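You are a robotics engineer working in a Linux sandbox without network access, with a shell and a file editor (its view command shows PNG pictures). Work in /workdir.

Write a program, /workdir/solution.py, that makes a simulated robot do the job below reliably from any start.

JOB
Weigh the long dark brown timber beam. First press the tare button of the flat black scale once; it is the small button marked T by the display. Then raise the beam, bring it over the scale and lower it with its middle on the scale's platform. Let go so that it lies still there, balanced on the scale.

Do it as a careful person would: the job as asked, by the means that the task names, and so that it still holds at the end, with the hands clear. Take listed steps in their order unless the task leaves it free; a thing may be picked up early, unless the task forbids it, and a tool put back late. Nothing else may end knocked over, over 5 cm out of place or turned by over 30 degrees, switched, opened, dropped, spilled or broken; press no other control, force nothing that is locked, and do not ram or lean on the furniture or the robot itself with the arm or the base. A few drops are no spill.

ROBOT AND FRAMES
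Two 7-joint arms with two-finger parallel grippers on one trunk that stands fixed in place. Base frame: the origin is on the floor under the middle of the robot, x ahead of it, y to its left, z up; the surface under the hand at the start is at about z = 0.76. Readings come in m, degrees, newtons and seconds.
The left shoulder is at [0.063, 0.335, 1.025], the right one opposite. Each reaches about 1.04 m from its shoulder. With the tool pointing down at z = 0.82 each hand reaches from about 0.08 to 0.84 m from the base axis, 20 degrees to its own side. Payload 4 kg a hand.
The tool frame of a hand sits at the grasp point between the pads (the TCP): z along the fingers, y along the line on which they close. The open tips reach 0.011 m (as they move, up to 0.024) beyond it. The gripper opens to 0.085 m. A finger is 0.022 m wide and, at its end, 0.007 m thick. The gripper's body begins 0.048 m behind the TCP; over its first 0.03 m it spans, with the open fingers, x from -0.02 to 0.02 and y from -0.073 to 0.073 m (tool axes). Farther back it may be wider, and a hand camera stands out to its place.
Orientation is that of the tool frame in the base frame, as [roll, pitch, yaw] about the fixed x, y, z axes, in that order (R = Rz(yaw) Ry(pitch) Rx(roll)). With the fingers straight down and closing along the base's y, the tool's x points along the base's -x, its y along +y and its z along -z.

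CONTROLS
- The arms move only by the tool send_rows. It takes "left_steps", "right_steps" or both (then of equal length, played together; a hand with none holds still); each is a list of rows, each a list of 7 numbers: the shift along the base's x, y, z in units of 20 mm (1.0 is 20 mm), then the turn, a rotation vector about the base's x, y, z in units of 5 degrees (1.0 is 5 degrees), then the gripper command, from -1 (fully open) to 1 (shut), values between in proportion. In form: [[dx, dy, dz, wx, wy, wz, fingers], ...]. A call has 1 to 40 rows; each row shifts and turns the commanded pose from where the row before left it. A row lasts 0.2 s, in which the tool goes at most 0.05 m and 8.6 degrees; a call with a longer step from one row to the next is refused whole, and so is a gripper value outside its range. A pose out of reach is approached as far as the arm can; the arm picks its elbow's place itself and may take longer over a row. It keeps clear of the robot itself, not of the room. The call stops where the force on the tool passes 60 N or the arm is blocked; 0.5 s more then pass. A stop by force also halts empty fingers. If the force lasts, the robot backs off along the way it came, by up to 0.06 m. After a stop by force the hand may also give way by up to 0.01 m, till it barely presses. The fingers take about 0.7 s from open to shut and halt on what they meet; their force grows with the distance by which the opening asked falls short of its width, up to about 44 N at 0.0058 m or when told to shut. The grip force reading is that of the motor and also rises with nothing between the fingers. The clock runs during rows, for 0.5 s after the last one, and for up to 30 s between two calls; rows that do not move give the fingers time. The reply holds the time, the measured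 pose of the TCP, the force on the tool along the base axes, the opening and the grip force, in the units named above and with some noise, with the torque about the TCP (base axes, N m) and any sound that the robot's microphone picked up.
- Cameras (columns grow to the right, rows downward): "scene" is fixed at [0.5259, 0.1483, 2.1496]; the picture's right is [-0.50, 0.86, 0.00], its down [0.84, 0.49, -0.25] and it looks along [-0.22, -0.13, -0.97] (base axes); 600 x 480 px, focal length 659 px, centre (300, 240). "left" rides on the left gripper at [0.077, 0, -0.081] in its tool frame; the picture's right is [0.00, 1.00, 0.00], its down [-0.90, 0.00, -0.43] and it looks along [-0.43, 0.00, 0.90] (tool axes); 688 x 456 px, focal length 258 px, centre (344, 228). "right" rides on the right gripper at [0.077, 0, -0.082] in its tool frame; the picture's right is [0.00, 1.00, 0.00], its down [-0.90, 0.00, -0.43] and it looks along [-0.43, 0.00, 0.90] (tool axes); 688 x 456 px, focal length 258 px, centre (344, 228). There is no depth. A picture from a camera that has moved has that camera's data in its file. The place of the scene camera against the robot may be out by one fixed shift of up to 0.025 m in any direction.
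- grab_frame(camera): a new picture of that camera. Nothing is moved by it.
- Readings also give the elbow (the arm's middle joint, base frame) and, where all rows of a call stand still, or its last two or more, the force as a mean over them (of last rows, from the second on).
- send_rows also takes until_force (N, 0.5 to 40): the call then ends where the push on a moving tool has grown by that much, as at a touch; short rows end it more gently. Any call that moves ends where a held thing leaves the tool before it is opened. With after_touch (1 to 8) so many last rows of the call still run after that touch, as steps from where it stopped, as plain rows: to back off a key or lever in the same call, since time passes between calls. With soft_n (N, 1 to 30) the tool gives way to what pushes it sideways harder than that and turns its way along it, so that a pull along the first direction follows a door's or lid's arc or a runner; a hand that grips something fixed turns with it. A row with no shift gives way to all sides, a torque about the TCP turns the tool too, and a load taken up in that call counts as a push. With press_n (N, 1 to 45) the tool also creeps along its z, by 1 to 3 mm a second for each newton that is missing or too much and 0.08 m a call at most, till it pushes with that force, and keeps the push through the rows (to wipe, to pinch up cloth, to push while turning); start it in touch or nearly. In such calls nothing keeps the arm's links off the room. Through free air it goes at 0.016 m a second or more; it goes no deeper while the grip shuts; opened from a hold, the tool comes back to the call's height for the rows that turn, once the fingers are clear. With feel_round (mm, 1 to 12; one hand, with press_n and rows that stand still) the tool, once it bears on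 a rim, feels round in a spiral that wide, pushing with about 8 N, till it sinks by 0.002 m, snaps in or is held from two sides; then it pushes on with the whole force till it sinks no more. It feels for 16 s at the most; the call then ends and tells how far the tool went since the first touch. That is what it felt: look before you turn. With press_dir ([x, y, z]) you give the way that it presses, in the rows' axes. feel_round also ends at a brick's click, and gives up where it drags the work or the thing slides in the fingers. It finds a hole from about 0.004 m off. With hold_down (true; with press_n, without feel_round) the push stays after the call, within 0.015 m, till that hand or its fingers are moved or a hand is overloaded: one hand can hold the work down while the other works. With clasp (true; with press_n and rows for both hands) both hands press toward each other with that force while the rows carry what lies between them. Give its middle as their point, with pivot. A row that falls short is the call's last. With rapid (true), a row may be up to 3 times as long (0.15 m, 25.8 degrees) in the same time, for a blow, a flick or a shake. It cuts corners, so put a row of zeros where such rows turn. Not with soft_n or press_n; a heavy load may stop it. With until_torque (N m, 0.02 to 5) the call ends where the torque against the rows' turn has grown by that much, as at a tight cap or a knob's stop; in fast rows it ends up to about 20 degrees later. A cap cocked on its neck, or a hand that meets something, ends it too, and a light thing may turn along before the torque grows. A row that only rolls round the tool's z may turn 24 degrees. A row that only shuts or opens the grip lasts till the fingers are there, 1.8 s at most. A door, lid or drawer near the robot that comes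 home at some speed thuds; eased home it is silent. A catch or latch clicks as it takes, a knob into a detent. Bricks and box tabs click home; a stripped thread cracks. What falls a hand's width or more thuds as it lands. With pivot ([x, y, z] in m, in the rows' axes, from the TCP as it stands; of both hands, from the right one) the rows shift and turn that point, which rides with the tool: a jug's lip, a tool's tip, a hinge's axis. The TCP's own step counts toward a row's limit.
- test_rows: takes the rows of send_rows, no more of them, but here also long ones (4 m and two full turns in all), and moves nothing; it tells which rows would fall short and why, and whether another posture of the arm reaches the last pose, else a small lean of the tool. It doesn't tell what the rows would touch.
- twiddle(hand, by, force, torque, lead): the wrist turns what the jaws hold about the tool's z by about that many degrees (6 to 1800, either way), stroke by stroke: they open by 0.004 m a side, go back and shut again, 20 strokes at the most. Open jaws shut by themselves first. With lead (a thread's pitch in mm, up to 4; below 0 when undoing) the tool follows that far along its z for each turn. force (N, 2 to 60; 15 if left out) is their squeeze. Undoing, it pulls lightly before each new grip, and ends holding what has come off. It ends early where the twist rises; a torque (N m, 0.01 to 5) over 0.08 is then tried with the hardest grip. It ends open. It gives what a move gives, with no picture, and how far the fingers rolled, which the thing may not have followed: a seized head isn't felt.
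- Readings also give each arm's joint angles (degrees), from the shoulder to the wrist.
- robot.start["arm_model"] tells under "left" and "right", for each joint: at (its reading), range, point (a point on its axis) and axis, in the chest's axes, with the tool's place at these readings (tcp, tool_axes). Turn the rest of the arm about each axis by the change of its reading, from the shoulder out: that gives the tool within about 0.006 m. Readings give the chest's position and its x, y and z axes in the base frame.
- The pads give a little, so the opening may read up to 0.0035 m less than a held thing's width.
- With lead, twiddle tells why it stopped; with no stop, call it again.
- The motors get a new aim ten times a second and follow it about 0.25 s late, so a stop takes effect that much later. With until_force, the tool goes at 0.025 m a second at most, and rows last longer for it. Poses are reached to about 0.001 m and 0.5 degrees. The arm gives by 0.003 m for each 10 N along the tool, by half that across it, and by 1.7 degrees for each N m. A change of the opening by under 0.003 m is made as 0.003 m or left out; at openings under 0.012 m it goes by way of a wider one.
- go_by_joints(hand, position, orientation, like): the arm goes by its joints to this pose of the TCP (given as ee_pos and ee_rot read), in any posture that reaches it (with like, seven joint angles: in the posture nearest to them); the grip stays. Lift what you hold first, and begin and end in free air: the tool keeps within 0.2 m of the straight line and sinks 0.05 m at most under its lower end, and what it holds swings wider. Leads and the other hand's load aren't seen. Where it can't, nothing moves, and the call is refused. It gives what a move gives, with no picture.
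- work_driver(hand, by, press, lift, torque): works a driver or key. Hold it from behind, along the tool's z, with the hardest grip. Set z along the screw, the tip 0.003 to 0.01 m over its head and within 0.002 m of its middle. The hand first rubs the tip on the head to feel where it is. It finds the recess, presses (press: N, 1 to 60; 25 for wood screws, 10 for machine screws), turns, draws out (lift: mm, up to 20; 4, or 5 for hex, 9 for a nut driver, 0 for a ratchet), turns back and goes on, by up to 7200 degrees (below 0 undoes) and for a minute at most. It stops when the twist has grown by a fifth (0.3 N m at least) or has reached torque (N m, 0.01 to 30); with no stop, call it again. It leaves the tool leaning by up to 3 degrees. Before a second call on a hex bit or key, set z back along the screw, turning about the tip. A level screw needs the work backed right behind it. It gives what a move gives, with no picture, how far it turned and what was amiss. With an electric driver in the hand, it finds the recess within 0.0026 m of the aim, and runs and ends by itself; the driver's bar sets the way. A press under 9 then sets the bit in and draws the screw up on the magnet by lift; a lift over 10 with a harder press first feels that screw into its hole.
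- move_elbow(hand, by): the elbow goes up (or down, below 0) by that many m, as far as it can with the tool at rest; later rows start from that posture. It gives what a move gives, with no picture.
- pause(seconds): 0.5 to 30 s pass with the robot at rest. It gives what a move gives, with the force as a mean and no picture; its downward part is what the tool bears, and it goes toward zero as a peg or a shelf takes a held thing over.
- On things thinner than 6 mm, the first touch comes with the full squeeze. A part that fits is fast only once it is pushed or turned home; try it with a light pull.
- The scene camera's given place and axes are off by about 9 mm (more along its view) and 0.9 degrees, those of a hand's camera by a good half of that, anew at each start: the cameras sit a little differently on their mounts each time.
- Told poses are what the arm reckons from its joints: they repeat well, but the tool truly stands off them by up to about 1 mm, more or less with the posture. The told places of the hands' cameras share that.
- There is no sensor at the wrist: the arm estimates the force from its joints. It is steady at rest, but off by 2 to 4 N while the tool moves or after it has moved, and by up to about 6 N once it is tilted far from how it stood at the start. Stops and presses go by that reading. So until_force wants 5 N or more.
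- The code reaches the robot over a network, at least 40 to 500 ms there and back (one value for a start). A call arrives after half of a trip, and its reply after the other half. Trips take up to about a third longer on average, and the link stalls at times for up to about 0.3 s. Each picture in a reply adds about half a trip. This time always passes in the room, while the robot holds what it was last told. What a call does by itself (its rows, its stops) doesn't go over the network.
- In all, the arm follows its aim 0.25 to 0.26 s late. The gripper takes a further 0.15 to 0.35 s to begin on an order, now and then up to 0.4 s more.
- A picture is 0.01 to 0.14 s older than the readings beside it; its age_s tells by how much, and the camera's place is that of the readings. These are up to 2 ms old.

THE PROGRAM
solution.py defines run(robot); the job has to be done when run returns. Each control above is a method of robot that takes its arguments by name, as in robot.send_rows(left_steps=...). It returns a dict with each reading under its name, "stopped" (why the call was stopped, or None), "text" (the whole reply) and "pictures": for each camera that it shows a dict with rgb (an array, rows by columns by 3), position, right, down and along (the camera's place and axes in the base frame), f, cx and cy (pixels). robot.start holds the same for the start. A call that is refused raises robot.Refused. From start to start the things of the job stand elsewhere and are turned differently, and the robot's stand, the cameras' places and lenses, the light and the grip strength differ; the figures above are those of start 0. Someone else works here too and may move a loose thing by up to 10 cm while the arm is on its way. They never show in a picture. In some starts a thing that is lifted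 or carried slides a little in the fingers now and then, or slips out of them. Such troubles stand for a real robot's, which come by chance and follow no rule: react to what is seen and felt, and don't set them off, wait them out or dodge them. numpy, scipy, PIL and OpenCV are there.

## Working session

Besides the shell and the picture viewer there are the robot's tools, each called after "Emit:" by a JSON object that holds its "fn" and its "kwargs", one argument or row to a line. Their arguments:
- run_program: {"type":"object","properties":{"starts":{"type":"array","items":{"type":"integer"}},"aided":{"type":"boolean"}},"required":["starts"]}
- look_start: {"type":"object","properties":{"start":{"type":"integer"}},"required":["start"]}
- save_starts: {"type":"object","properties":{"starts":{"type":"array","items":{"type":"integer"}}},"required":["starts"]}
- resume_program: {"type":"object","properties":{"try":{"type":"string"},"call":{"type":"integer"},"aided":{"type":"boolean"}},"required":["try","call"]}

Start 0 reads:
time_s: 0.0
left_ee_pos: [0.4557, 0.0622, 1.0863]
left_ee_rot: [-179.9, 0.0, -179.9]
left_wrist_force: [0.0, 0.0, 0.0]
left_torque: [0.0, 0.0, 0.0]
left_finger_gap: 0.0853
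left_finger_force: 0.0
left_joint angles: [29.8, 23.2, -6.6, 70.0, 2.5, 86.9, 143.9]
left_elbow: [0.206, 0.253, 1.4119]
right_ee_pos: [0.493, -0.3878, 1.0316]
right_ee_rot: [180.0, 0.1, 179.9]
right_wrist_force: [0.0, 0.0, 0.0]
right_torque: [0.0, 0.0, 0.0]
right_finger_gap: 0.0853
right_finger_force: 0.1
right_joint angles: [29.3, 23.9, 55.1, 88.2, -19.8, 78.2, -152.6]
right_elbow: [0.2171, -0.251, 1.4071]
chest position: [0.0, -0.0001, 1.0246]
chest axes: [[1.0, 0.0, 0.0], [0.0, 1.0, 0.0], [0.0, 0.0, 1.0]]
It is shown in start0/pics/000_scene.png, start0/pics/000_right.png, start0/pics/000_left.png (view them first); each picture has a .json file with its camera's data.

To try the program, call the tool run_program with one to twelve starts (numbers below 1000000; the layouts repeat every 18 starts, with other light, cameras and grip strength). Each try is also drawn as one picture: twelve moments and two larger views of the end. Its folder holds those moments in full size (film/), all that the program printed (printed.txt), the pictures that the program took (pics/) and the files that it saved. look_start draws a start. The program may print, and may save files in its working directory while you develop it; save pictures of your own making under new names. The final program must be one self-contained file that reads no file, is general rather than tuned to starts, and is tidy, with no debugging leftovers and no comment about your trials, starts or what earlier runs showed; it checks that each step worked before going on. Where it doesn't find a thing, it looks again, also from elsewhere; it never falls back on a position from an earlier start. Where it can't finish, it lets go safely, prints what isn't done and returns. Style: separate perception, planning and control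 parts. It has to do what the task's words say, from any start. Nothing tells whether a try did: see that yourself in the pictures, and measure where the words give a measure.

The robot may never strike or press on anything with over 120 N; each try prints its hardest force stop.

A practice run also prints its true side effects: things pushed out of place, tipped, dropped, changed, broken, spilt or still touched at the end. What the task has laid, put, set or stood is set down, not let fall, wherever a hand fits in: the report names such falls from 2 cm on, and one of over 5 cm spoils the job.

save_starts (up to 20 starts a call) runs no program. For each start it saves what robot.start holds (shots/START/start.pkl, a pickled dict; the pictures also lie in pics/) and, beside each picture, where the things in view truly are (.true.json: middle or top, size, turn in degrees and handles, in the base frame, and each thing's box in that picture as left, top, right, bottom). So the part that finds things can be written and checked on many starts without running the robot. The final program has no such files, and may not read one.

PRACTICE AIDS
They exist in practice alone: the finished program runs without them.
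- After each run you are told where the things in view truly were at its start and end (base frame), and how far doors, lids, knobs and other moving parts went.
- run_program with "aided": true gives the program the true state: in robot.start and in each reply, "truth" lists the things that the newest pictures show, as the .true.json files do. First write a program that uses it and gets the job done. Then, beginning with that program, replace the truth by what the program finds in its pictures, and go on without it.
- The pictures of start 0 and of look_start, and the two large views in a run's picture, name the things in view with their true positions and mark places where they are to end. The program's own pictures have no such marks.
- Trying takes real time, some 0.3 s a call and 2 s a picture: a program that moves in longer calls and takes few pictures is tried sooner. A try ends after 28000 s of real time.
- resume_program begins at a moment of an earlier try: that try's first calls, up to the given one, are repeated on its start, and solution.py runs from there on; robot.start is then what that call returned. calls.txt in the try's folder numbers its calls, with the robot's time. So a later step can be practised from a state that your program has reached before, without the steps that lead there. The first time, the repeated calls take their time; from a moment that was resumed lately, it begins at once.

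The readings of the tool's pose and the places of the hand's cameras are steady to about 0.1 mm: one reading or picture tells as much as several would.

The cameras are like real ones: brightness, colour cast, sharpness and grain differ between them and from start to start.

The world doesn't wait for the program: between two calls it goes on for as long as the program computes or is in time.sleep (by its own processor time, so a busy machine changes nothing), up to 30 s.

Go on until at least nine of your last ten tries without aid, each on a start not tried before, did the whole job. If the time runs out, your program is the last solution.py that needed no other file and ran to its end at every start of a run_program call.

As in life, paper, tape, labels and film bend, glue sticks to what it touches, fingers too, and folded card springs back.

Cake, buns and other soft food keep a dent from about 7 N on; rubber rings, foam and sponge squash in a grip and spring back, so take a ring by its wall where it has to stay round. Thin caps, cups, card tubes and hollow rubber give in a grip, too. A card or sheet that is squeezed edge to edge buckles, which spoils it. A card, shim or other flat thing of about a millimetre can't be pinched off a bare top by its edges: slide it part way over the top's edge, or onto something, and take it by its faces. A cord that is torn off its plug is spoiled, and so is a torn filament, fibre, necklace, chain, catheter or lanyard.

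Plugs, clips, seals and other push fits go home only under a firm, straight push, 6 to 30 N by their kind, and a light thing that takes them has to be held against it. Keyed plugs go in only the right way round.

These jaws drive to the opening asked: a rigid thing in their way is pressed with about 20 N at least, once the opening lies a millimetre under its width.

```bash
cd /workdir && ls -laR . | head -50 && cat start0/pics/*.json
```

```text
.:
total 16
drwxr-xr-x  4 agent agent 4096 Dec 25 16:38 .
drwxr-xr-x 22 root  root  4096 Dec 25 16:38 ..
drwxr-xr-x  2 agent agent 4096 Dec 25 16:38 pics
drwxr-xr-x  3 agent agent 4096 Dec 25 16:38 start0

./pics:
total 8
drwxr-xr-x 2 agent agent 4096 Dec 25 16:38 .
drwxr-xr-x 4 agent agent 4096 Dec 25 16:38 ..

./start0:
total 12
drwxr-xr-x 3 agent agent 4096 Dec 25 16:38 .
drwxr-xr-x 4 agent agent 4096 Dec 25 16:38 ..
drwxr-xr-x 2 agent agent 4096 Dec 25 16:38 pics

./start0/pics:
total 1284
drwxr-xr-x 2 agent agent   4096 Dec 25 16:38 .
drwxr-xr-x 3 agent agent   4096 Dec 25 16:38 ..
-rw-r--r-- 1 agent agent    197 Jan  1  1970 000_left.json
-rw-r--r-- 1 agent agent 499716 Jan  1  1970 000_left.png
-rw-r--r-- 1 agent agent    195 Jan  1  1970 000_right.json
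-rw-r--r-- 1 agent agent 421032 Jan  1  1970 000_right.png
-rw-r--r-- 1 agent agent    197 Jan  1  1970 000_scene.json
-rw-r--r-- 1 agent agent 368142 Jan  1  1970 000_scene.png
{"position": [0.3794, 0.0624, 1.1678], "right": [-0.0006, 1.0, -0.0018], "down": [0.9027, 0.0014, 0.4303], "along": [0.4303, -0.0014, -0.9027], "f": 258.4, "cx": 344.0, "cy": 228.0, "age_s": 0.018}{"position": [0.416, -0.3874, 1.1129], "right": [0.002, 1.0, -0.001], "down": [0.9024, -0.0014, 0.4311], "along": [0.4311, -0.0018, -0.9024], "f": 258.4, "cx": 344.0, "cy": 228.0, "age_s": 0.023}{"position": [0.5259, 0.1483, 2.1496], "right": [-0.5045, 0.8634, 0.0], "down": [0.8362, 0.4886, -0.2491], "along": [-0.2151, -0.1257, -0.9685], "f": 659.4, "cx": 300.0, "cy": 240.0, "age_s": 0.04}
```

View /workdir/start0/pics/000_scene.png

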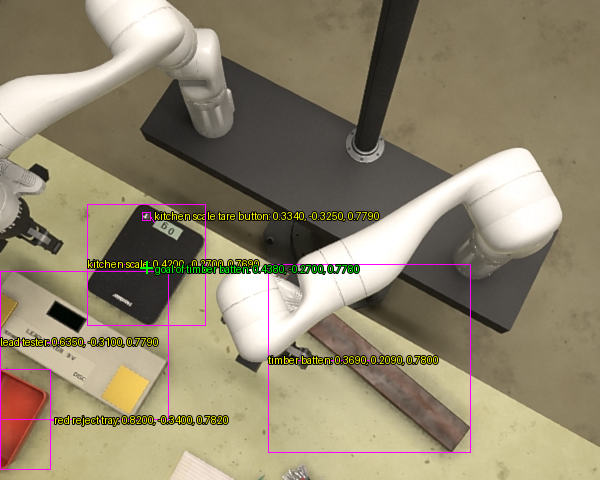

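View /workdir/start0/pics/000_right.png

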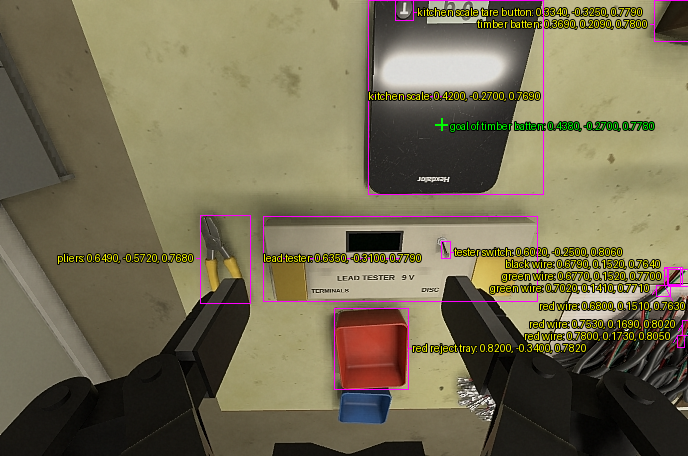

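View /workdir/start0/pics/000_left.png

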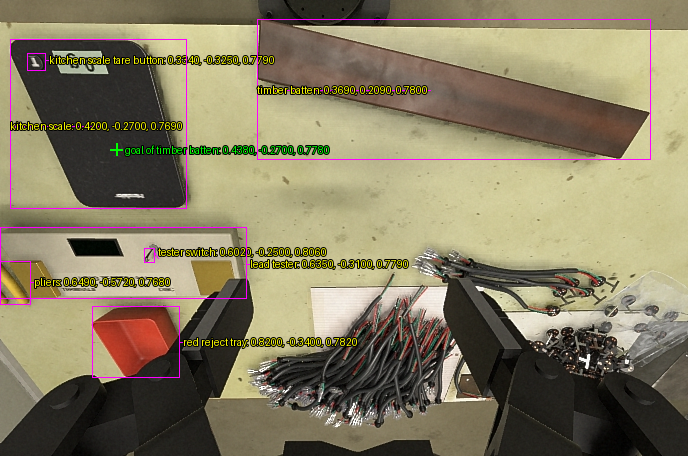

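Emit:
{"fn": "save_starts", "kwargs": {
  "starts": [0,1,2,3,4,5,6,7,8,9,10,11,12,13,14,15,16,17]
}}

```text
shots/0: start.pkl, pics/000_scene.true.json, pics/000_right.true.json, pics/000_left.true.json
shots/1: start.pkl, pics/000_scene.true.json, pics/000_right.true.json, pics/000_left.true.json
shots/2: start.pkl, pics/000_scene.true.json, pics/000_right.true.json, pics/000_left.true.json
shots/3: start.pkl, pics/000_scene.true.json, pics/000_right.true.json, pics/000_left.true.json
shots/4: start.pkl, pics/000_scene.true.json, pics/000_right.true.json, pics/000_left.true.json
shots/5: start.pkl, pics/000_scene.true.json, pics/000_right.true.json, pics/000_left.true.json
shots/6: start.pkl, pics/000_scene.true.json, pics/000_right.true.json, pics/000_left.true.json
shots/7: start.pkl, pics/000_scene.true.json, pics/000_right.true.json, pics/000_left.true.json
shots/8: start.pkl, pics/000_scene.true.json, pics/000_right.true.json, pics/000_left.true.json
shots/9: start.pkl, pics/000_scene.true.json, pics/000_right.true.json, pics/000_left.true.json
shots/10: start.pkl, pics/000_scene.true.json, pics/000_right.true.json, pics/000_left.true.json
shots/11: start.pkl, pics/000_scene.true.json, pics/000_right.true.json, pics/000_left.true.json
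shots/12: start.pkl, pics/000_scene.true.json, pics/000_right.true.json, pics/000_left.true.json
shots/13: start.pkl, pics/000_scene.true.json, pics/000_right.true.json, pics/000_left.true.json
shots/14: start.pkl, pics/000_scene.true.json, pics/000_right.true.json, pics/000_left.true.json
shots/15: start.pkl, pics/000_scene.true.json, pics/000_right.true.json, pics/000_left.true.json
shots/16: start.pkl, pics/000_scene.true.json, pics/000_right.true.json, pics/000_left.true.json
shots/17: start.pkl, pics/000_scene.true.json, pics/000_right.true.json, pics/000_left.true.json
```

```bash
cd /workdir && ls -R shots | head -40; ls pics | head; nproc; free -g; python3 -c "import cv2, scipy, numpy, PIL; print(cv2.__version__, scipy.__version__, numpy.__version__, PIL.__version__)"; python3 --version; pip list 2>/dev/null
```

```text
shots:
0
1
10
11
12
13
14
15
16
17
2
3
4
5
6
7
8
9

shots/0:
pics
start.pkl

shots/0/pics:
000_left.json
000_left.png
000_left.true.json
000_right.json
000_right.png
000_right.true.json
000_scene.json
000_scene.png
000_scene.true.json

shots/1:
pics
start.pkl

shots/1/pics:
2
               total        used        free      shared  buff/cache   available
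Mem:               3           0           3           0           0           3
Swap:              0           0           0
4.12.0 1.16.1 2.3.5 12.3.0
Python 3.13.15
```

```bash
cd /workdir && cat shots/0/pics/000_scene.true.json; echo; python3 -c "
import pickle
s=pickle.load(open('shots/0/start.pkl','rb'))
for k,v in s.items():
    if k=='pictures':
        for c,p in v.items(): print(c,{a:(b if a!='rgb' else b.shape) for a,b in p.items()})
    else: print(k,repr(v))
"
```

```text
{"time_s": 0.0, "things": [{"name": "kitchen scale tare button", "centre": [0.334, -0.325, 0.779], "handles": [[0.334, -0.325, 0.781]], "moves": "slides", "axis": [0.0, 0.0, -1.0], "now": -0.0, "shut_open": [0.0, 0.002], "box": [142, 212, 150, 220]}, {"name": "timber batten", "centre": [0.369, 0.209, 0.78], "size": [0.507, 0.062, 0.04], "yaw": -101.0, "tilt": 0, "foot_top_z": [0.76, 0.8], "box": [268, 264, 470, 452]}, {"name": "kitchen scale pan", "top": [0.438, -0.27, 0.778], "size": [0.146, 0.14], "yaw": -90.0}, {"name": "tester switch", "centre": [0.602, -0.25, 0.806], "handles": [[0.603, -0.25, 0.809]], "moves": "turns", "axis": [0.0, -1.0, 0.0], "pivot": [0.595, -0.25, 0.791], "now": -24.0, "shut_open": [-24.0, 24.0]}, {"name": "kitchen scale", "centre": [0.42, -0.27, 0.769], "size": [0.17, 0.22, 0.018], "yaw": -90.0, "tilt": 0, "foot_top_z": [0.76, 0.778], "box": [87, 204, 205, 325]}, {"name": "lead tester", "centre": [0.635, -0.31, 0.779], "size": [0.38, 0.13, 0.039], "yaw": 90.0, "tilt": 0, "foot_top_z": [0.76, 0.799], "box": [0, 271, 168, 419]}, {"name": "pliers", "centre": [0.649, -0.572, 0.768], "size": [0.173, 0.04, 0.016], "yaw": -178.0, "tilt": 1, "foot_top_z": [0.758, 0.777], "handles": [[0.689, -0.579, 0.767]]}, {"name": "green wire", "centre": [0.677, 0.152, 0.77], "moves":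 "turns", "axis": [0.04, 0.12, -0.99], "pivot": [0.693, 0.146, 0.77], "now": -0.0, "shut_open": [-75.0, 75.0]}, {"name": "black wire", "centre": [0.679, 0.152, 0.764], "moves": "turns", "axis": [0.17, 0.07, -0.98], "pivot": [0.694, 0.147, 0.767], "now": -0.0, "shut_open": [-75.0, 75.0]}, {"name": "red wire", "centre": [0.68, 0.151, 0.763], "moves": "turns", "axis": [0.19, 0.06, -0.98], "pivot": [0.695, 0.146, 0.765], "now": 0.0, "shut_open": [-75.0, 75.0]}, {"name": "green wire", "centre": [0.702, 0.141, 0.771], "moves": "turns", "axis": [-0.31, -0.94, -0.12], "pivot": [0.717, 0.134, 0.771], "now": 0.0, "shut_open": [-75.0, 75.0]}, {"name": "red reject tray", "centre": [0.82, -0.34, 0.782], "size": [0.12, 0.16, 0.045], "yaw": 94.0, "tilt": 0, "foot_top_z": [0.76, 0.805], "box": [0, 369, 50, 469]}, {"name": "red wire", "centre": [0.753, 0.169, 0.802], "moves": "turns", "axis": [0.17, -0.98, 0.14], "pivot": [0.769, 0.172, 0.804], "now": -0.0, "shut_open": [-75.0, 75.0]}, {"name": "red wire", "centre": [0.78, 0.173, 0.805], "moves": "turns", "axis": [0.08, 0.15, 0.99], "pivot": [0.796, 0.175, 0.806], "now": -0.0, "shut_open": [-75.0, 75.0]}]}
stopped None
text 'time_s: 0.0\nleft_ee_pos: [0.4557, 0.0622, 1.0863]\nleft_ee_rot: [-179.9, 0.0, -179.9]\nleft_wrist_force: [0.0, 0.0, 0.0]\nleft_torque: [0.0, 0.0, 0.0]\nleft_finger_gap: 0.0853\nleft_finger_force: 0.0\nleft_joint angles: [29.8, 23.2, -6.6, 70.0, 2.5, 86.9, 143.9]\nleft_elbow: [0.206, 0.253, 1.4119]\nright_ee_pos: [0.493, -0.3878, 1.0316]\nright_ee_rot: [180.0, 0.1, 179.9]\nright_wrist_force: [0.0, 0.0, 0.0]\nright_torque: [0.0, 0.0, 0.0]\nright_finger_gap: 0.0853\nright_finger_force: 0.1\nright_joint angles: [29.3, 23.9, 55.1, 88.2, -19.8, 78.2, -152.6]\nright_elbow: [0.2171, -0.251, 1.4071]\nchest position: [0.0, -0.0001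, 1.0246]\nchest axes: [[1.0, 0.0, 0.0], [0.0, 1.0, 0.0], [0.0, 0.0, 1.0]]'
time_s 0.0
left_ee_pos [0.4557, 0.0622, 1.0863]
left_ee_rot [-179.9, 0.0, -179.9]
left_wrist_force [0.0, 0.0, 0.0]
left_torque [0.0, 0.0, 0.0]
left_finger_gap 0.0853
left_finger_force 0.0
left_joint angles [29.8, 23.2, -6.6, 70.0, 2.5, 86.9, 143.9]
left_elbow [0.206, 0.253, 1.4119]
right_ee_pos [0.493, -0.3878, 1.0316]
right_ee_rot [180.0, 0.1, 179.9]
right_wrist_force [0.0, 0.0, 0.0]
right_torque [0.0, 0.0, 0.0]
right_finger_gap 0.0853
right_finger_force 0.1
right_joint angles [29.3, 23.9, 55.1, 88.2, -19.8, 78.2, -152.6]
right_elbow [0.2171, -0.251, 1.4071]
chest position [0.0, -0.0001, 1.0246]
chest axes [[1.0, 0.0, 0.0], [0.0, 1.0, 0.0], [0.0, 0.0, 1.0]]
scene {'position': array([0.5259, 0.1483, 2.1496]), 'right': array([-0.5045,  0.8634,  0.    ]), 'down': array([ 0.8362,  0.4886, -0.2491]), 'along': array([-0.2151, -0.1257, -0.9685]), 'f': 659.4, 'cx': 300.0, 'cy': 240.0, 'age_s': 0.04, 'rgb': (480, 600, 3)}
right {'position': array([ 0.416 , -0.3874,  1.1129]), 'right': array([ 0.002,  1.   , -0.001]), 'down': array([ 0.9024, -0.0014,  0.4311]), 'along': array([ 0.4311, -0.0018, -0.9024]), 'f': 258.4, 'cx': 344.0, 'cy': 228.0, 'age_s': 0.023, 'rgb': (456, 688, 3)}
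left {'position': array([0.3794, 0.0624, 1.1678]), 'right': array([-6.0e-04,  1.0e+00, -1.8e-03]), 'down': array([0.9027, 0.0014, 0.4303]), 'along': array([ 0.4303, -0.0014, -0.9027]), 'f': 258.4, 'cx': 344.0, 'cy': 228.0, 'age_s': 0.018, 'rgb': (456, 688, 3)}
arm_model {'left': {'at': [29.82, 23.15, -6.57, 69.99, 2.53, 86.93, 143.93], 'range': [[-175.0, 175.0], [-126.0, 126.0], [-175.0, 175.0], [2.0, 145.0], [-175.0, 175.0], [-117.0, 117.0], [-175.0, 175.0]], 'point': [[0.06, 0.33, -0.1284], [0.0627, 0.3347, 0.0], [0.1376, 0.2991, 0.1934], [0.2056, 0.2528, 0.3872], [0.3703, 0.1252, 0.3765], [0.4557, 0.0629, 0.371], [0.4557, 0.0625, 0.2035]], 'axis': [[0.0, 0.0, -1.0], [0.4973, 0.8676, 0.0], [0.3411, -0.1955, 0.9195], [0.5854, 0.8095, -0.045], [0.8078, -0.5871, -0.0524], [0.5878, 0.809, -0.001], [0.0003, -0.0014, -1.0]], 'slides': [False, False, False, False, False, False, False], 'tcp': [0.4557, 0.0623, 0.0615], 'tool_axes': [[-1.0, -0.0011, -0.0003], [-0.0011, 1.0, -0.0014], [0.0003, -0.0014, -1.0]]}, 'right': {'at': [29.32, 23.94, 55.07, 88.19, -19.84, 78.2, -152.62], 'range': [[-175.0, 175.0], [-126.0, 126.0], [-175.0, 175.0], [2.0, 145.0], [-175.0, 175.0], [-117.0, 117.0], [-175.0, 175.0]], 'point': [[0.06, -0.33, -0.1284], [0.0626, -0.3347, 0.0], [0.1402, -0.2984, 0.1923], [0.217, -0.2511, 0.3824], [0.4004, -0.3398, 0.338], [0.4925, -0.3876, 0.3164], [0.4927, -0.3875, 0.149]], 'axis': [[0.0, 0.0, 1.0], [-0.4897, 0.8719, 0.0], [-0.3538, -0.1987, -0.914], [0.373, 0.8662, -0.3327], [-0.8685, 0.4521, 0.2032], [0.4616, 0.8871, -0.0003], [-0.001, 0.0009, 1.0]], 'slides': [False, False, False, False, False, False, False], 'tcp': [0.4929, -0.3877, 0.0069], 'tool_axes': [[-1.0, 0.0021, -0.001], [0.0021, 1.0, -0.0009], [0.001, -0.0009, -1.0]]}}
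```

```bash
cd /workdir && mkdir -p dev && cat > dev/mont.py <<'E'
import pickle,sys,numpy as np,cv2
def mont(starts,cam,out,cols=3):
    ims=[]
    for s in starts:
        p=pickle.load(open(f'shots/{s}/start.pkl','rb'))['pictures'][cam]
        im=np.ascontiguousarray(p['rgb'][:,:,::-1])
        cv2.putText(im,str(s),(5,25),0,0.9,(0,0,255),2)
        ims.append(im)
    while len(ims)%cols: ims.append(np.zeros_like(ims[0]))
    cv2.imwrite(out,np.vstack([np.hstack(ims[i:i+cols]) for i in range(0,len(ims),cols)]))
mont(range(0,9),'scene','dev/m_scene_a.png')
mont(range(9,18),'scene','dev/m_scene_b.png')
mont(range(0,9),'left','dev/m_left_a.png')
mont(range(9,18),'left','dev/m_left_b.png')
mont(range(0,9),'right','dev/m_right_a.png')
mont(range(9,18),'right','dev/m_right_b.png')
E
python3 dev/mont.py
```

```text
(no output)
```

View /workdir/dev/m_scene_a.png

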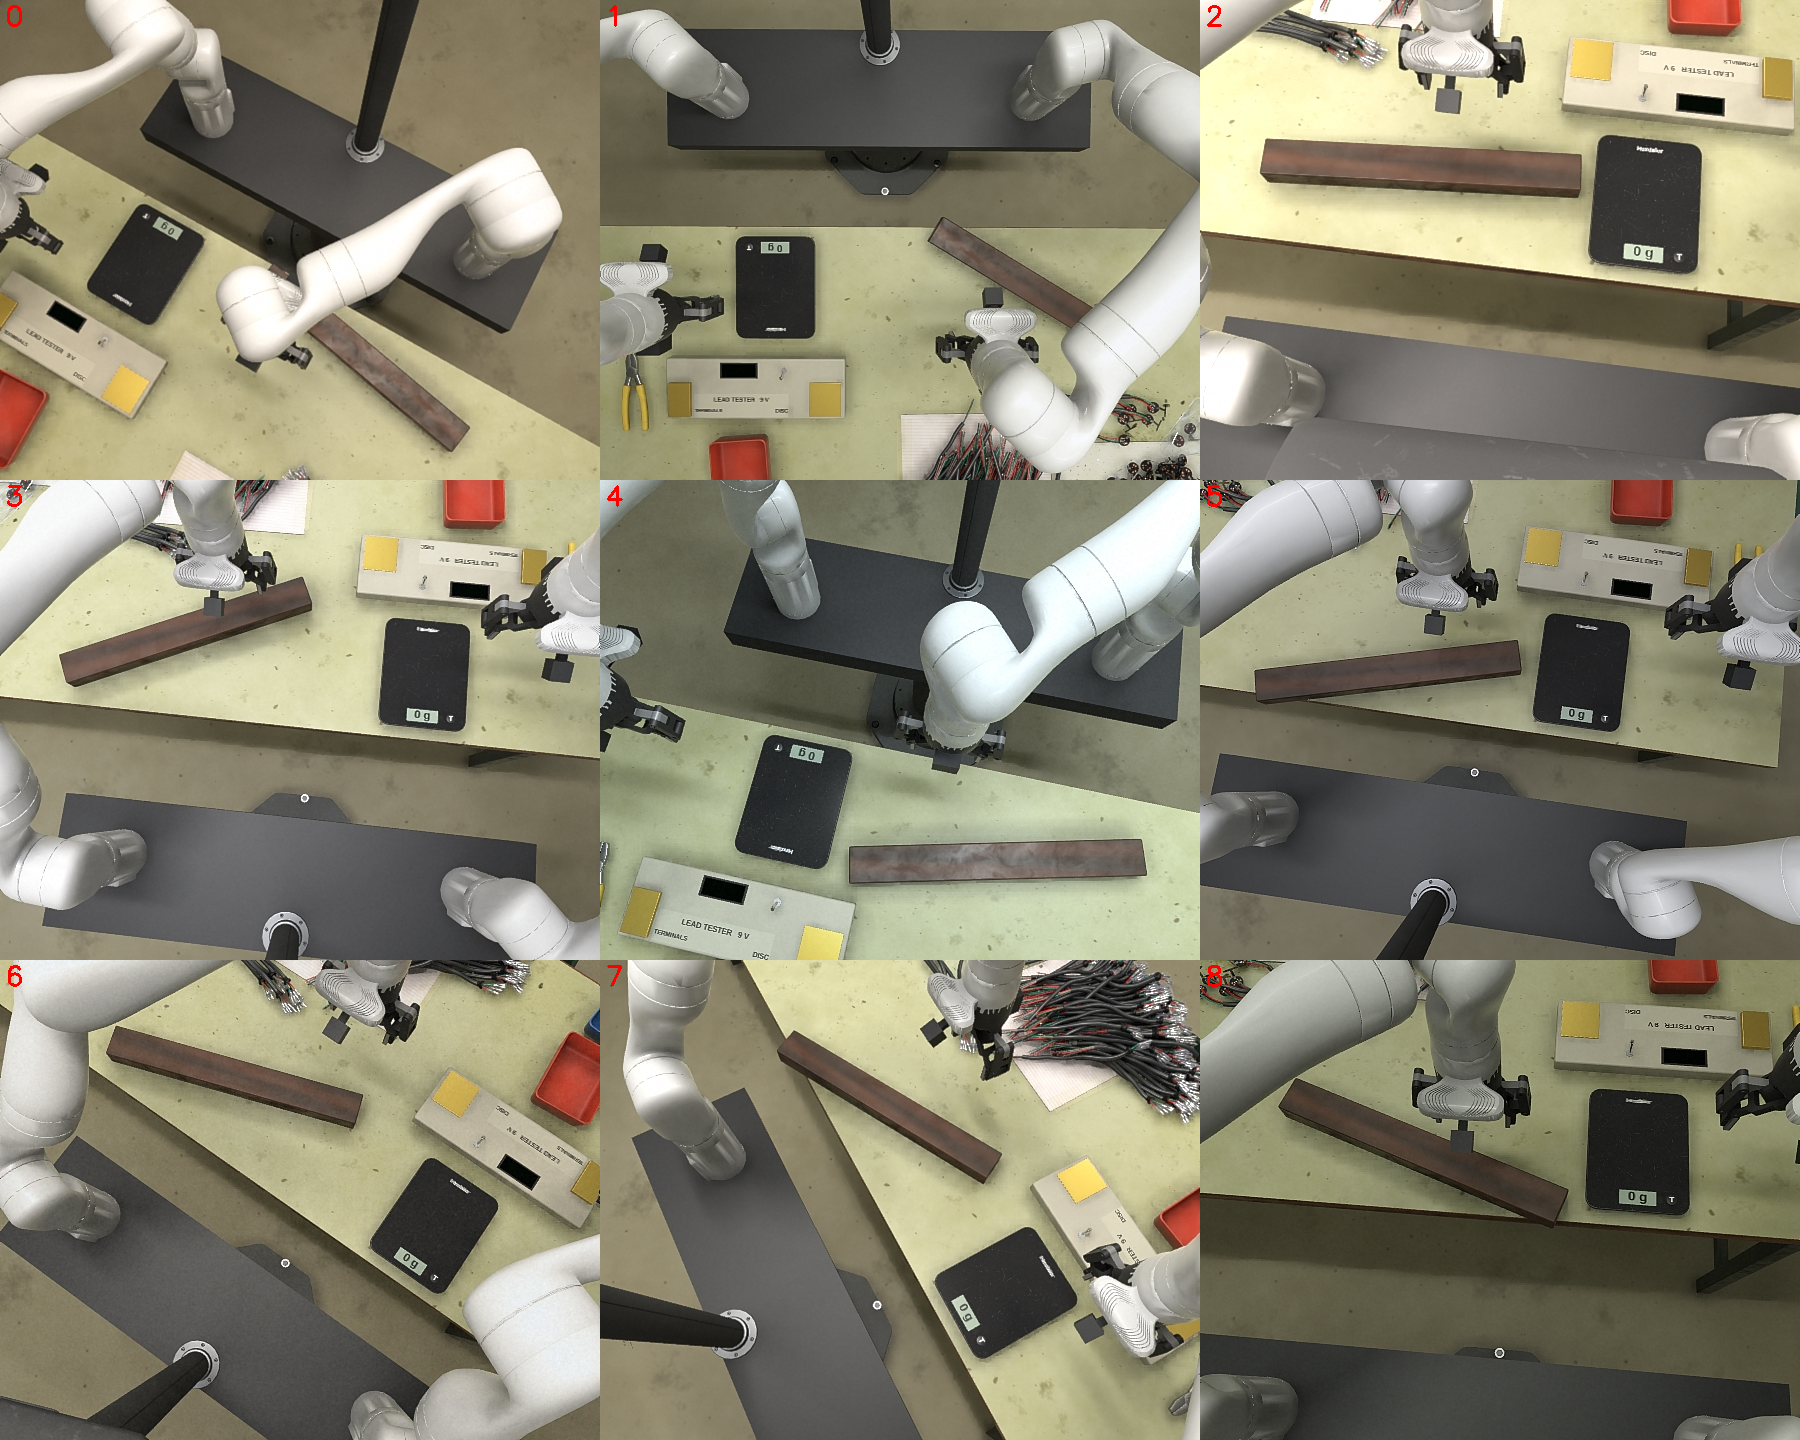

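View /workdir/dev/m_scene_b.png

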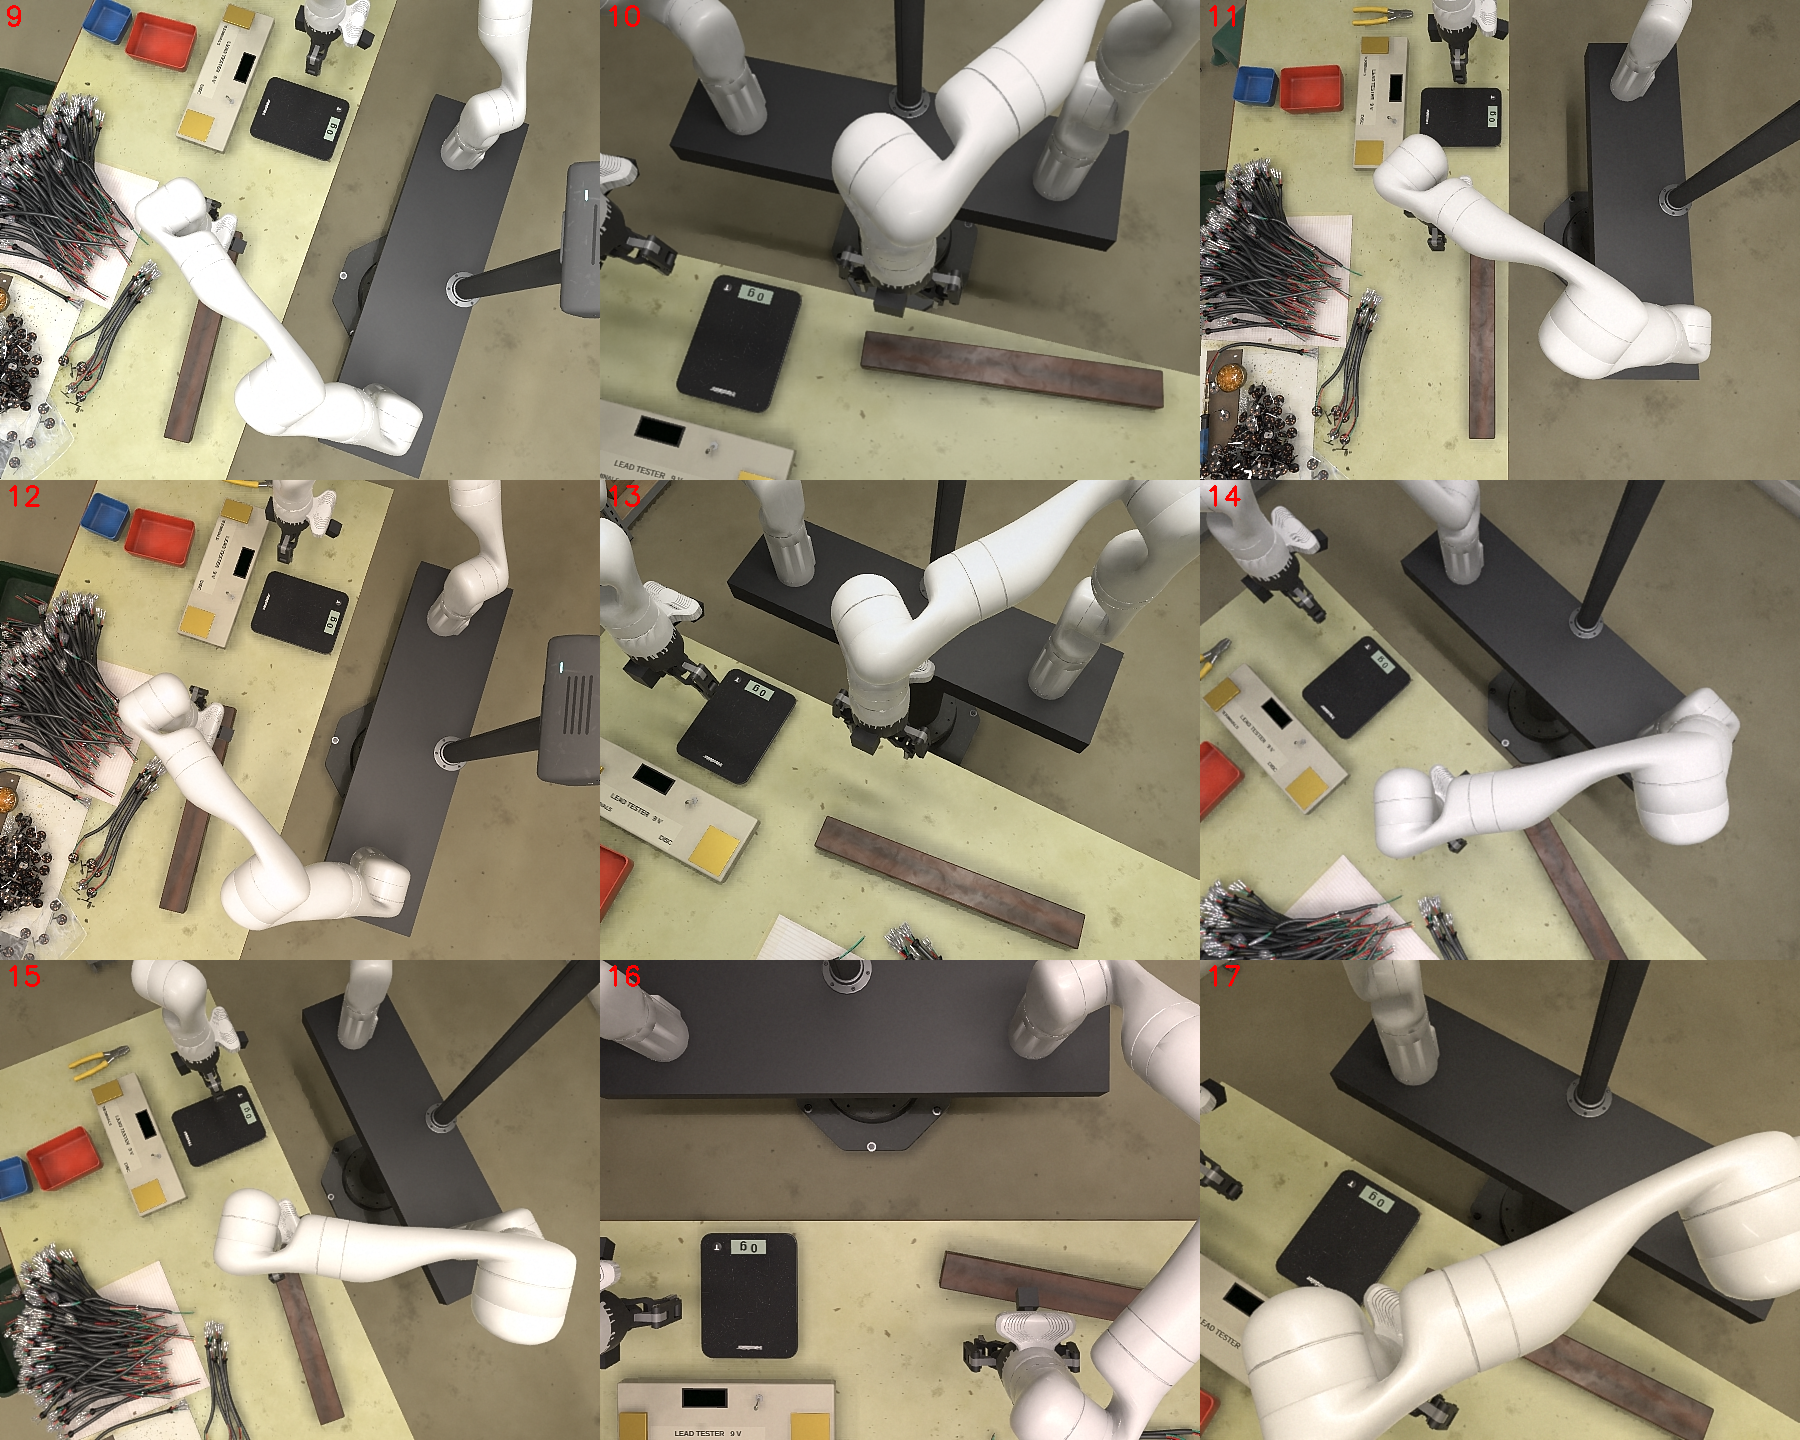

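```bash
cd /workdir && cat > dev/truth.py <<'E'
import json,pickle,glob,sys
def truth(s):
    T={}
    for c in ('scene','left','right'):
        for t in json.load(open(f'shots/{s}/pics/000_{c}.true.json'))['things']:
            T.setdefault(t['name'],t)
    return T
if __name__=='__main__':
  for s in map(int,sys.argv[1:]):
    T=truth(s); st=pickle.load(open(f'shots/{s}/start.pkl','rb'))
    b=T['timber batten'];k=T['kitchen scale'];
    print(s,b['centre'],b['size'],b['yaw'],'|',k['centre'],k['size'],k['yaw'],T['kitchen scale tare button']['centre'],T['kitchen scale pan']['top'],st['left_ee_pos'],st['right_ee_pos'],st['left_ee_rot'],st['pictures']['left']['f'], st['chest position'])
E
python3 dev/truth.py $(seq 0 17); python3 - <<'E'
import sys; sys.path.insert(0,'/workdir/dev')
import os; os.chdir('/workdir')
from truth import truth
names={}
for s in range(18):
    for n,t in truth(s).items(): names.setdefault(n,t)
for n,t in names.items(): print(n,{k:v for k,v in t.items() if k not in('name','box')})
E
```

```text
0 [0.369, 0.209, 0.78] [0.507, 0.062, 0.04] -101.0 | [0.42, -0.27, 0.769] [0.17, 0.22, 0.018] -90.0 [0.334, -0.325, 0.779] [0.438, -0.27, 0.778] [0.4557, 0.0622, 1.0863] [0.493, -0.3878, 1.0316] [-179.9, 0.0, -179.9] 258.4 [0.0, -0.0001, 1.0246]
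1 [0.473, 0.337, 0.78] [0.507, 0.062, 0.04] 59.0 | [0.47, -0.22, 0.769] [0.17, 0.22, 0.018] -90.0 [0.384, -0.275, 0.779] [0.488, -0.22, 0.778] [0.5153, 0.1728, 1.0437] [0.4579, -0.2928, 1.0457] [-180.0, 0.0, -179.9] 258.4 [0.0001, 0.0001, 1.0248]
2 [0.431, 0.191, 0.78] [0.507, 0.062, 0.04] -86.0 | [0.42, -0.17, 0.769] [0.17, 0.22, 0.018] -90.0 [0.334, -0.225, 0.779] [0.438, -0.17, 0.778] [0.4456, 0.1119, 1.0347] [0.4939, -0.3861, 0.9782] [180.0, 0.0, 180.0] 258.4 [0.0001, 0.0, 1.0249]
3 [0.506, 0.258, 0.78] [0.507, 0.062, 0.04] 115.0 | [0.47, -0.22, 0.769] [0.17, 0.22, 0.018] -90.0 [0.384, -0.275, 0.779] [0.488, -0.22, 0.778] [0.5248, 0.1416, 0.9916] [0.4581, -0.2939, 1.0687] [180.0, 0.0, -180.0] 258.4 [0.0, -0.0003, 1.0249]
4 [0.502, 0.151, 0.78] [0.507, 0.062, 0.04] 103.0 | [0.47, -0.22, 0.769] [0.17, 0.22, 0.018] -90.0 [0.384, -0.275, 0.779] [0.488, -0.22, 0.778] [0.3758, 0.022, 1.0023] [0.4455, -0.3822, 1.0581] [180.0, 0.0, -179.8] 258.4 [-0.0001, 0.0001, 1.0247]
5 [0.364, 0.149, 0.78] [0.507, 0.062, 0.04] -75.0 | [0.42, -0.22, 0.769] [0.17, 0.22, 0.018] -90.0 [0.334, -0.275, 0.779] [0.438, -0.22, 0.778] [0.4593, 0.0251, 0.9808] [0.4192, -0.3464, 1.0733] [-179.9, 0.1, 179.9] 258.4 [-0.0002, 0.0, 1.0248]
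6 [0.436, 0.264, 0.78] [0.507, 0.062, 0.04] 109.0 | [0.42, -0.22, 0.769] [0.17, 0.22, 0.018] -90.0 [0.334, -0.275, 0.779] [0.438, -0.22, 0.778] [0.5384, 0.075, 1.0785] [0.521, -0.4031, 1.0606] [179.9, 0.0, -179.9] 258.4 [0.0, 0.0001, 1.0249]
7 [0.402, 0.265, 0.78] [0.507, 0.062, 0.04] -62.0 | [0.42, -0.17, 0.769] [0.17, 0.22, 0.018] -90.0 [0.334, -0.225, 0.779] [0.438, -0.17, 0.778] [0.515, 0.1738, 1.0092] [0.4788, -0.2575, 1.0048] [180.0, 0.0, 180.0] 258.4 [0.0001, 0.0001, 1.0249]
8 [0.486, 0.143, 0.78] [0.507, 0.062, 0.04] -109.0 | [0.52, -0.22, 0.769] [0.17, 0.22, 0.018] -90.0 [0.434, -0.275, 0.779] [0.538, -0.22, 0.778] [0.4582, 0.0413, 0.9891] [0.4436, -0.3142, 1.0589] [180.0, 0.0, -179.9] 258.4 [0.0001, 0.0002, 1.0248]
9 [0.505, 0.31, 0.78] [0.507, 0.062, 0.04] -83.0 | [0.47, -0.27, 0.769] [0.17, 0.22, 0.018] -90.0 [0.384, -0.325, 0.779] [0.488, -0.27, 0.778] [0.5297, 0.1193, 1.0273] [0.4358, -0.3246, 1.0616] [-180.0, 0.0, 179.9] 258.4 [0.0, 0.0001, 1.0249]
10 [0.46, 0.298, 0.78] [0.507, 0.062, 0.04] 96.0 | [0.52, -0.17, 0.769] [0.17, 0.22, 0.018] -90.0 [0.434, -0.225, 0.779] [0.538, -0.17, 0.778] [0.4469, 0.1078, 1.0784] [0.4838, -0.2476, 1.0672] [180.0, 0.0, -180.0] 258.4 [-0.0002, 0.0, 1.0246]
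11 [0.454, 0.337, 0.78] [0.507, 0.062, 0.04] -89.0 | [0.52, -0.22, 0.769] [0.17, 0.22, 0.018] -90.0 [0.434, -0.275, 0.779] [0.538, -0.22, 0.778] [0.533, 0.1065, 0.9795] [0.4933, -0.229, 1.0264] [-180.0, 0.0, -179.9] 258.4 [-0.0002, 0.0, 1.0247]
12 [0.501, 0.321, 0.78] [0.507, 0.062, 0.04] -85.0 | [0.42, -0.22, 0.769] [0.17, 0.22, 0.018] -90.0 [0.334, -0.275, 0.779] [0.438, -0.22, 0.778] [0.5223, 0.15, 1.0373] [0.4555, -0.2964, 1.0289] [-180.0, 0.0, -179.9] 258.4 [-0.0003, -0.0001, 1.0249]
13 [0.56, 0.3, 0.78] [0.507, 0.062, 0.04] -84.0 | [0.47, -0.22, 0.769] [0.17, 0.22, 0.018] -90.0 [0.384, -0.275, 0.779] [0.488, -0.22, 0.778] [0.4462, 0.1104, 1.0432] [0.4922, -0.2311, 1.0091] [-180.0, 0.0, -180.0] 258.4 [-0.0001, -0.0001, 1.0248]
14 [0.43, 0.372, 0.78] [0.507, 0.062, 0.04] -106.0 | [0.47, -0.27, 0.769] [0.17, 0.22, 0.018] -90.0 [0.384, -0.325, 0.779] [0.488, -0.27, 0.778] [0.5315, 0.1134, 0.9857] [0.4309, -0.3317, 1.0767] [-180.0, 0.0, -179.9] 258.4 [-0.0, 0.0001, 1.025]
15 [0.525, 0.324, 0.78] [0.507, 0.062, 0.04] 84.0 | [0.52, -0.22, 0.769] [0.17, 0.22, 0.018] -90.0 [0.434, -0.275, 0.779] [0.538, -0.22, 0.778] [0.5233, 0.147, 1.0359] [0.487, -0.2408, 0.9898] [180.0, 0.0, -179.9] 258.4 [0.0001, 0.0, 1.0249]
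16 [0.519, 0.415, 0.78] [0.507, 0.062, 0.04] -101.0 | [0.52, -0.17, 0.769] [0.17, 0.22, 0.018] -90.0 [0.434, -0.225, 0.779] [0.538, -0.17, 0.778] [0.5495, 0.2577, 0.9872] [0.4837, -0.2478, 1.0411] [180.0, 0.0, 180.0] 258.4 [0.0, 0.0, 1.025]
17 [0.399, 0.183, 0.78] [0.507, 0.062, 0.04] -85.0 | [0.42, -0.22, 0.769] [0.17, 0.22, 0.018] -90.0 [0.334, -0.275, 0.779] [0.438, -0.22, 0.778] [0.5423, 0.0337, 1.0822] [0.4635, -0.3486, 1.0194] [180.0, -0.1, -179.9] 258.4 [0.0001, -0.0, 1.0249]
kitchen scale tare button {'centre': [0.334, -0.325, 0.779], 'handles': [[0.334, -0.325, 0.781]], 'moves': 'slides', 'axis': [0.0, 0.0, -1.0], 'now': -0.0, 'shut_open': [0.0, 0.002]}
timber batten {'centre': [0.369, 0.209, 0.78], 'size': [0.507, 0.062, 0.04], 'yaw': -101.0, 'tilt': 0, 'foot_top_z': [0.76, 0.8]}
kitchen scale pan {'top': [0.438, -0.27, 0.778], 'size': [0.146, 0.14], 'yaw': -90.0}
tester switch {'centre': [0.602, -0.25, 0.806], 'handles': [[0.603, -0.25, 0.809]], 'moves': 'turns', 'axis': [0.0, -1.0, 0.0], 'pivot': [0.595, -0.25, 0.791], 'now': -24.0, 'shut_open': [-24.0, 24.0]}
kitchen scale {'centre': [0.42, -0.27, 0.769], 'size': [0.17, 0.22, 0.018], 'yaw': -90.0, 'tilt': 0, 'foot_top_z': [0.76, 0.778]}
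lead tester {'centre': [0.635, -0.31, 0.779], 'size': [0.38, 0.13, 0.039], 'yaw': 90.0, 'tilt': 0, 'foot_top_z': [0.76, 0.799]}
pliers {'centre': [0.649, -0.572, 0.768], 'size': [0.173, 0.04, 0.016], 'yaw': -178.0, 'tilt': 1, 'foot_top_z': [0.758, 0.777], 'handles': [[0.689, -0.579, 0.767]]}
green wire {'centre': [0.677, 0.152, 0.77], 'moves': 'turns', 'axis': [0.04, 0.12, -0.99], 'pivot': [0.693, 0.146, 0.77], 'now': -0.0, 'shut_open': [-75.0, 75.0]}
black wire {'centre': [0.679, 0.152, 0.764], 'moves': 'turns', 'axis': [0.17, 0.07, -0.98], 'pivot': [0.694, 0.147, 0.767], 'now': -0.0, 'shut_open': [-75.0, 75.0]}
red wire {'centre': [0.68, 0.151, 0.763], 'moves': 'turns', 'axis': [0.19, 0.06, -0.98], 'pivot': [0.695, 0.146, 0.765], 'now': 0.0, 'shut_open': [-75.0, 75.0]}
red reject tray {'centre': [0.82, -0.34, 0.782], 'size': [0.12, 0.16, 0.045], 'yaw': 94.0, 'tilt': 0, 'foot_top_z': [0.76, 0.805]}
soldered lead {'centre': [0.707, 0.409, 0.772], 'size': [0.321, 0.102, 0.025], 'yaw': 90.0, 'tilt': 2, 'foot_top_z': [0.756, 0.787]}
stiff wiring lead {'centre': [0.862, 0.179, 0.805], 'size': [0.193, 0.267, 0.066], 'yaw': 89.0, 'tilt': 0, 'foot_top_z': [0.77, 0.84]}
pliable wiring lead {'centre': [0.823, 0.121, 0.798], 'size': [0.161, 0.222, 0.066], 'yaw': 168.0, 'tilt': 97, 'foot_top_z': [0.658, 0.938]}
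```

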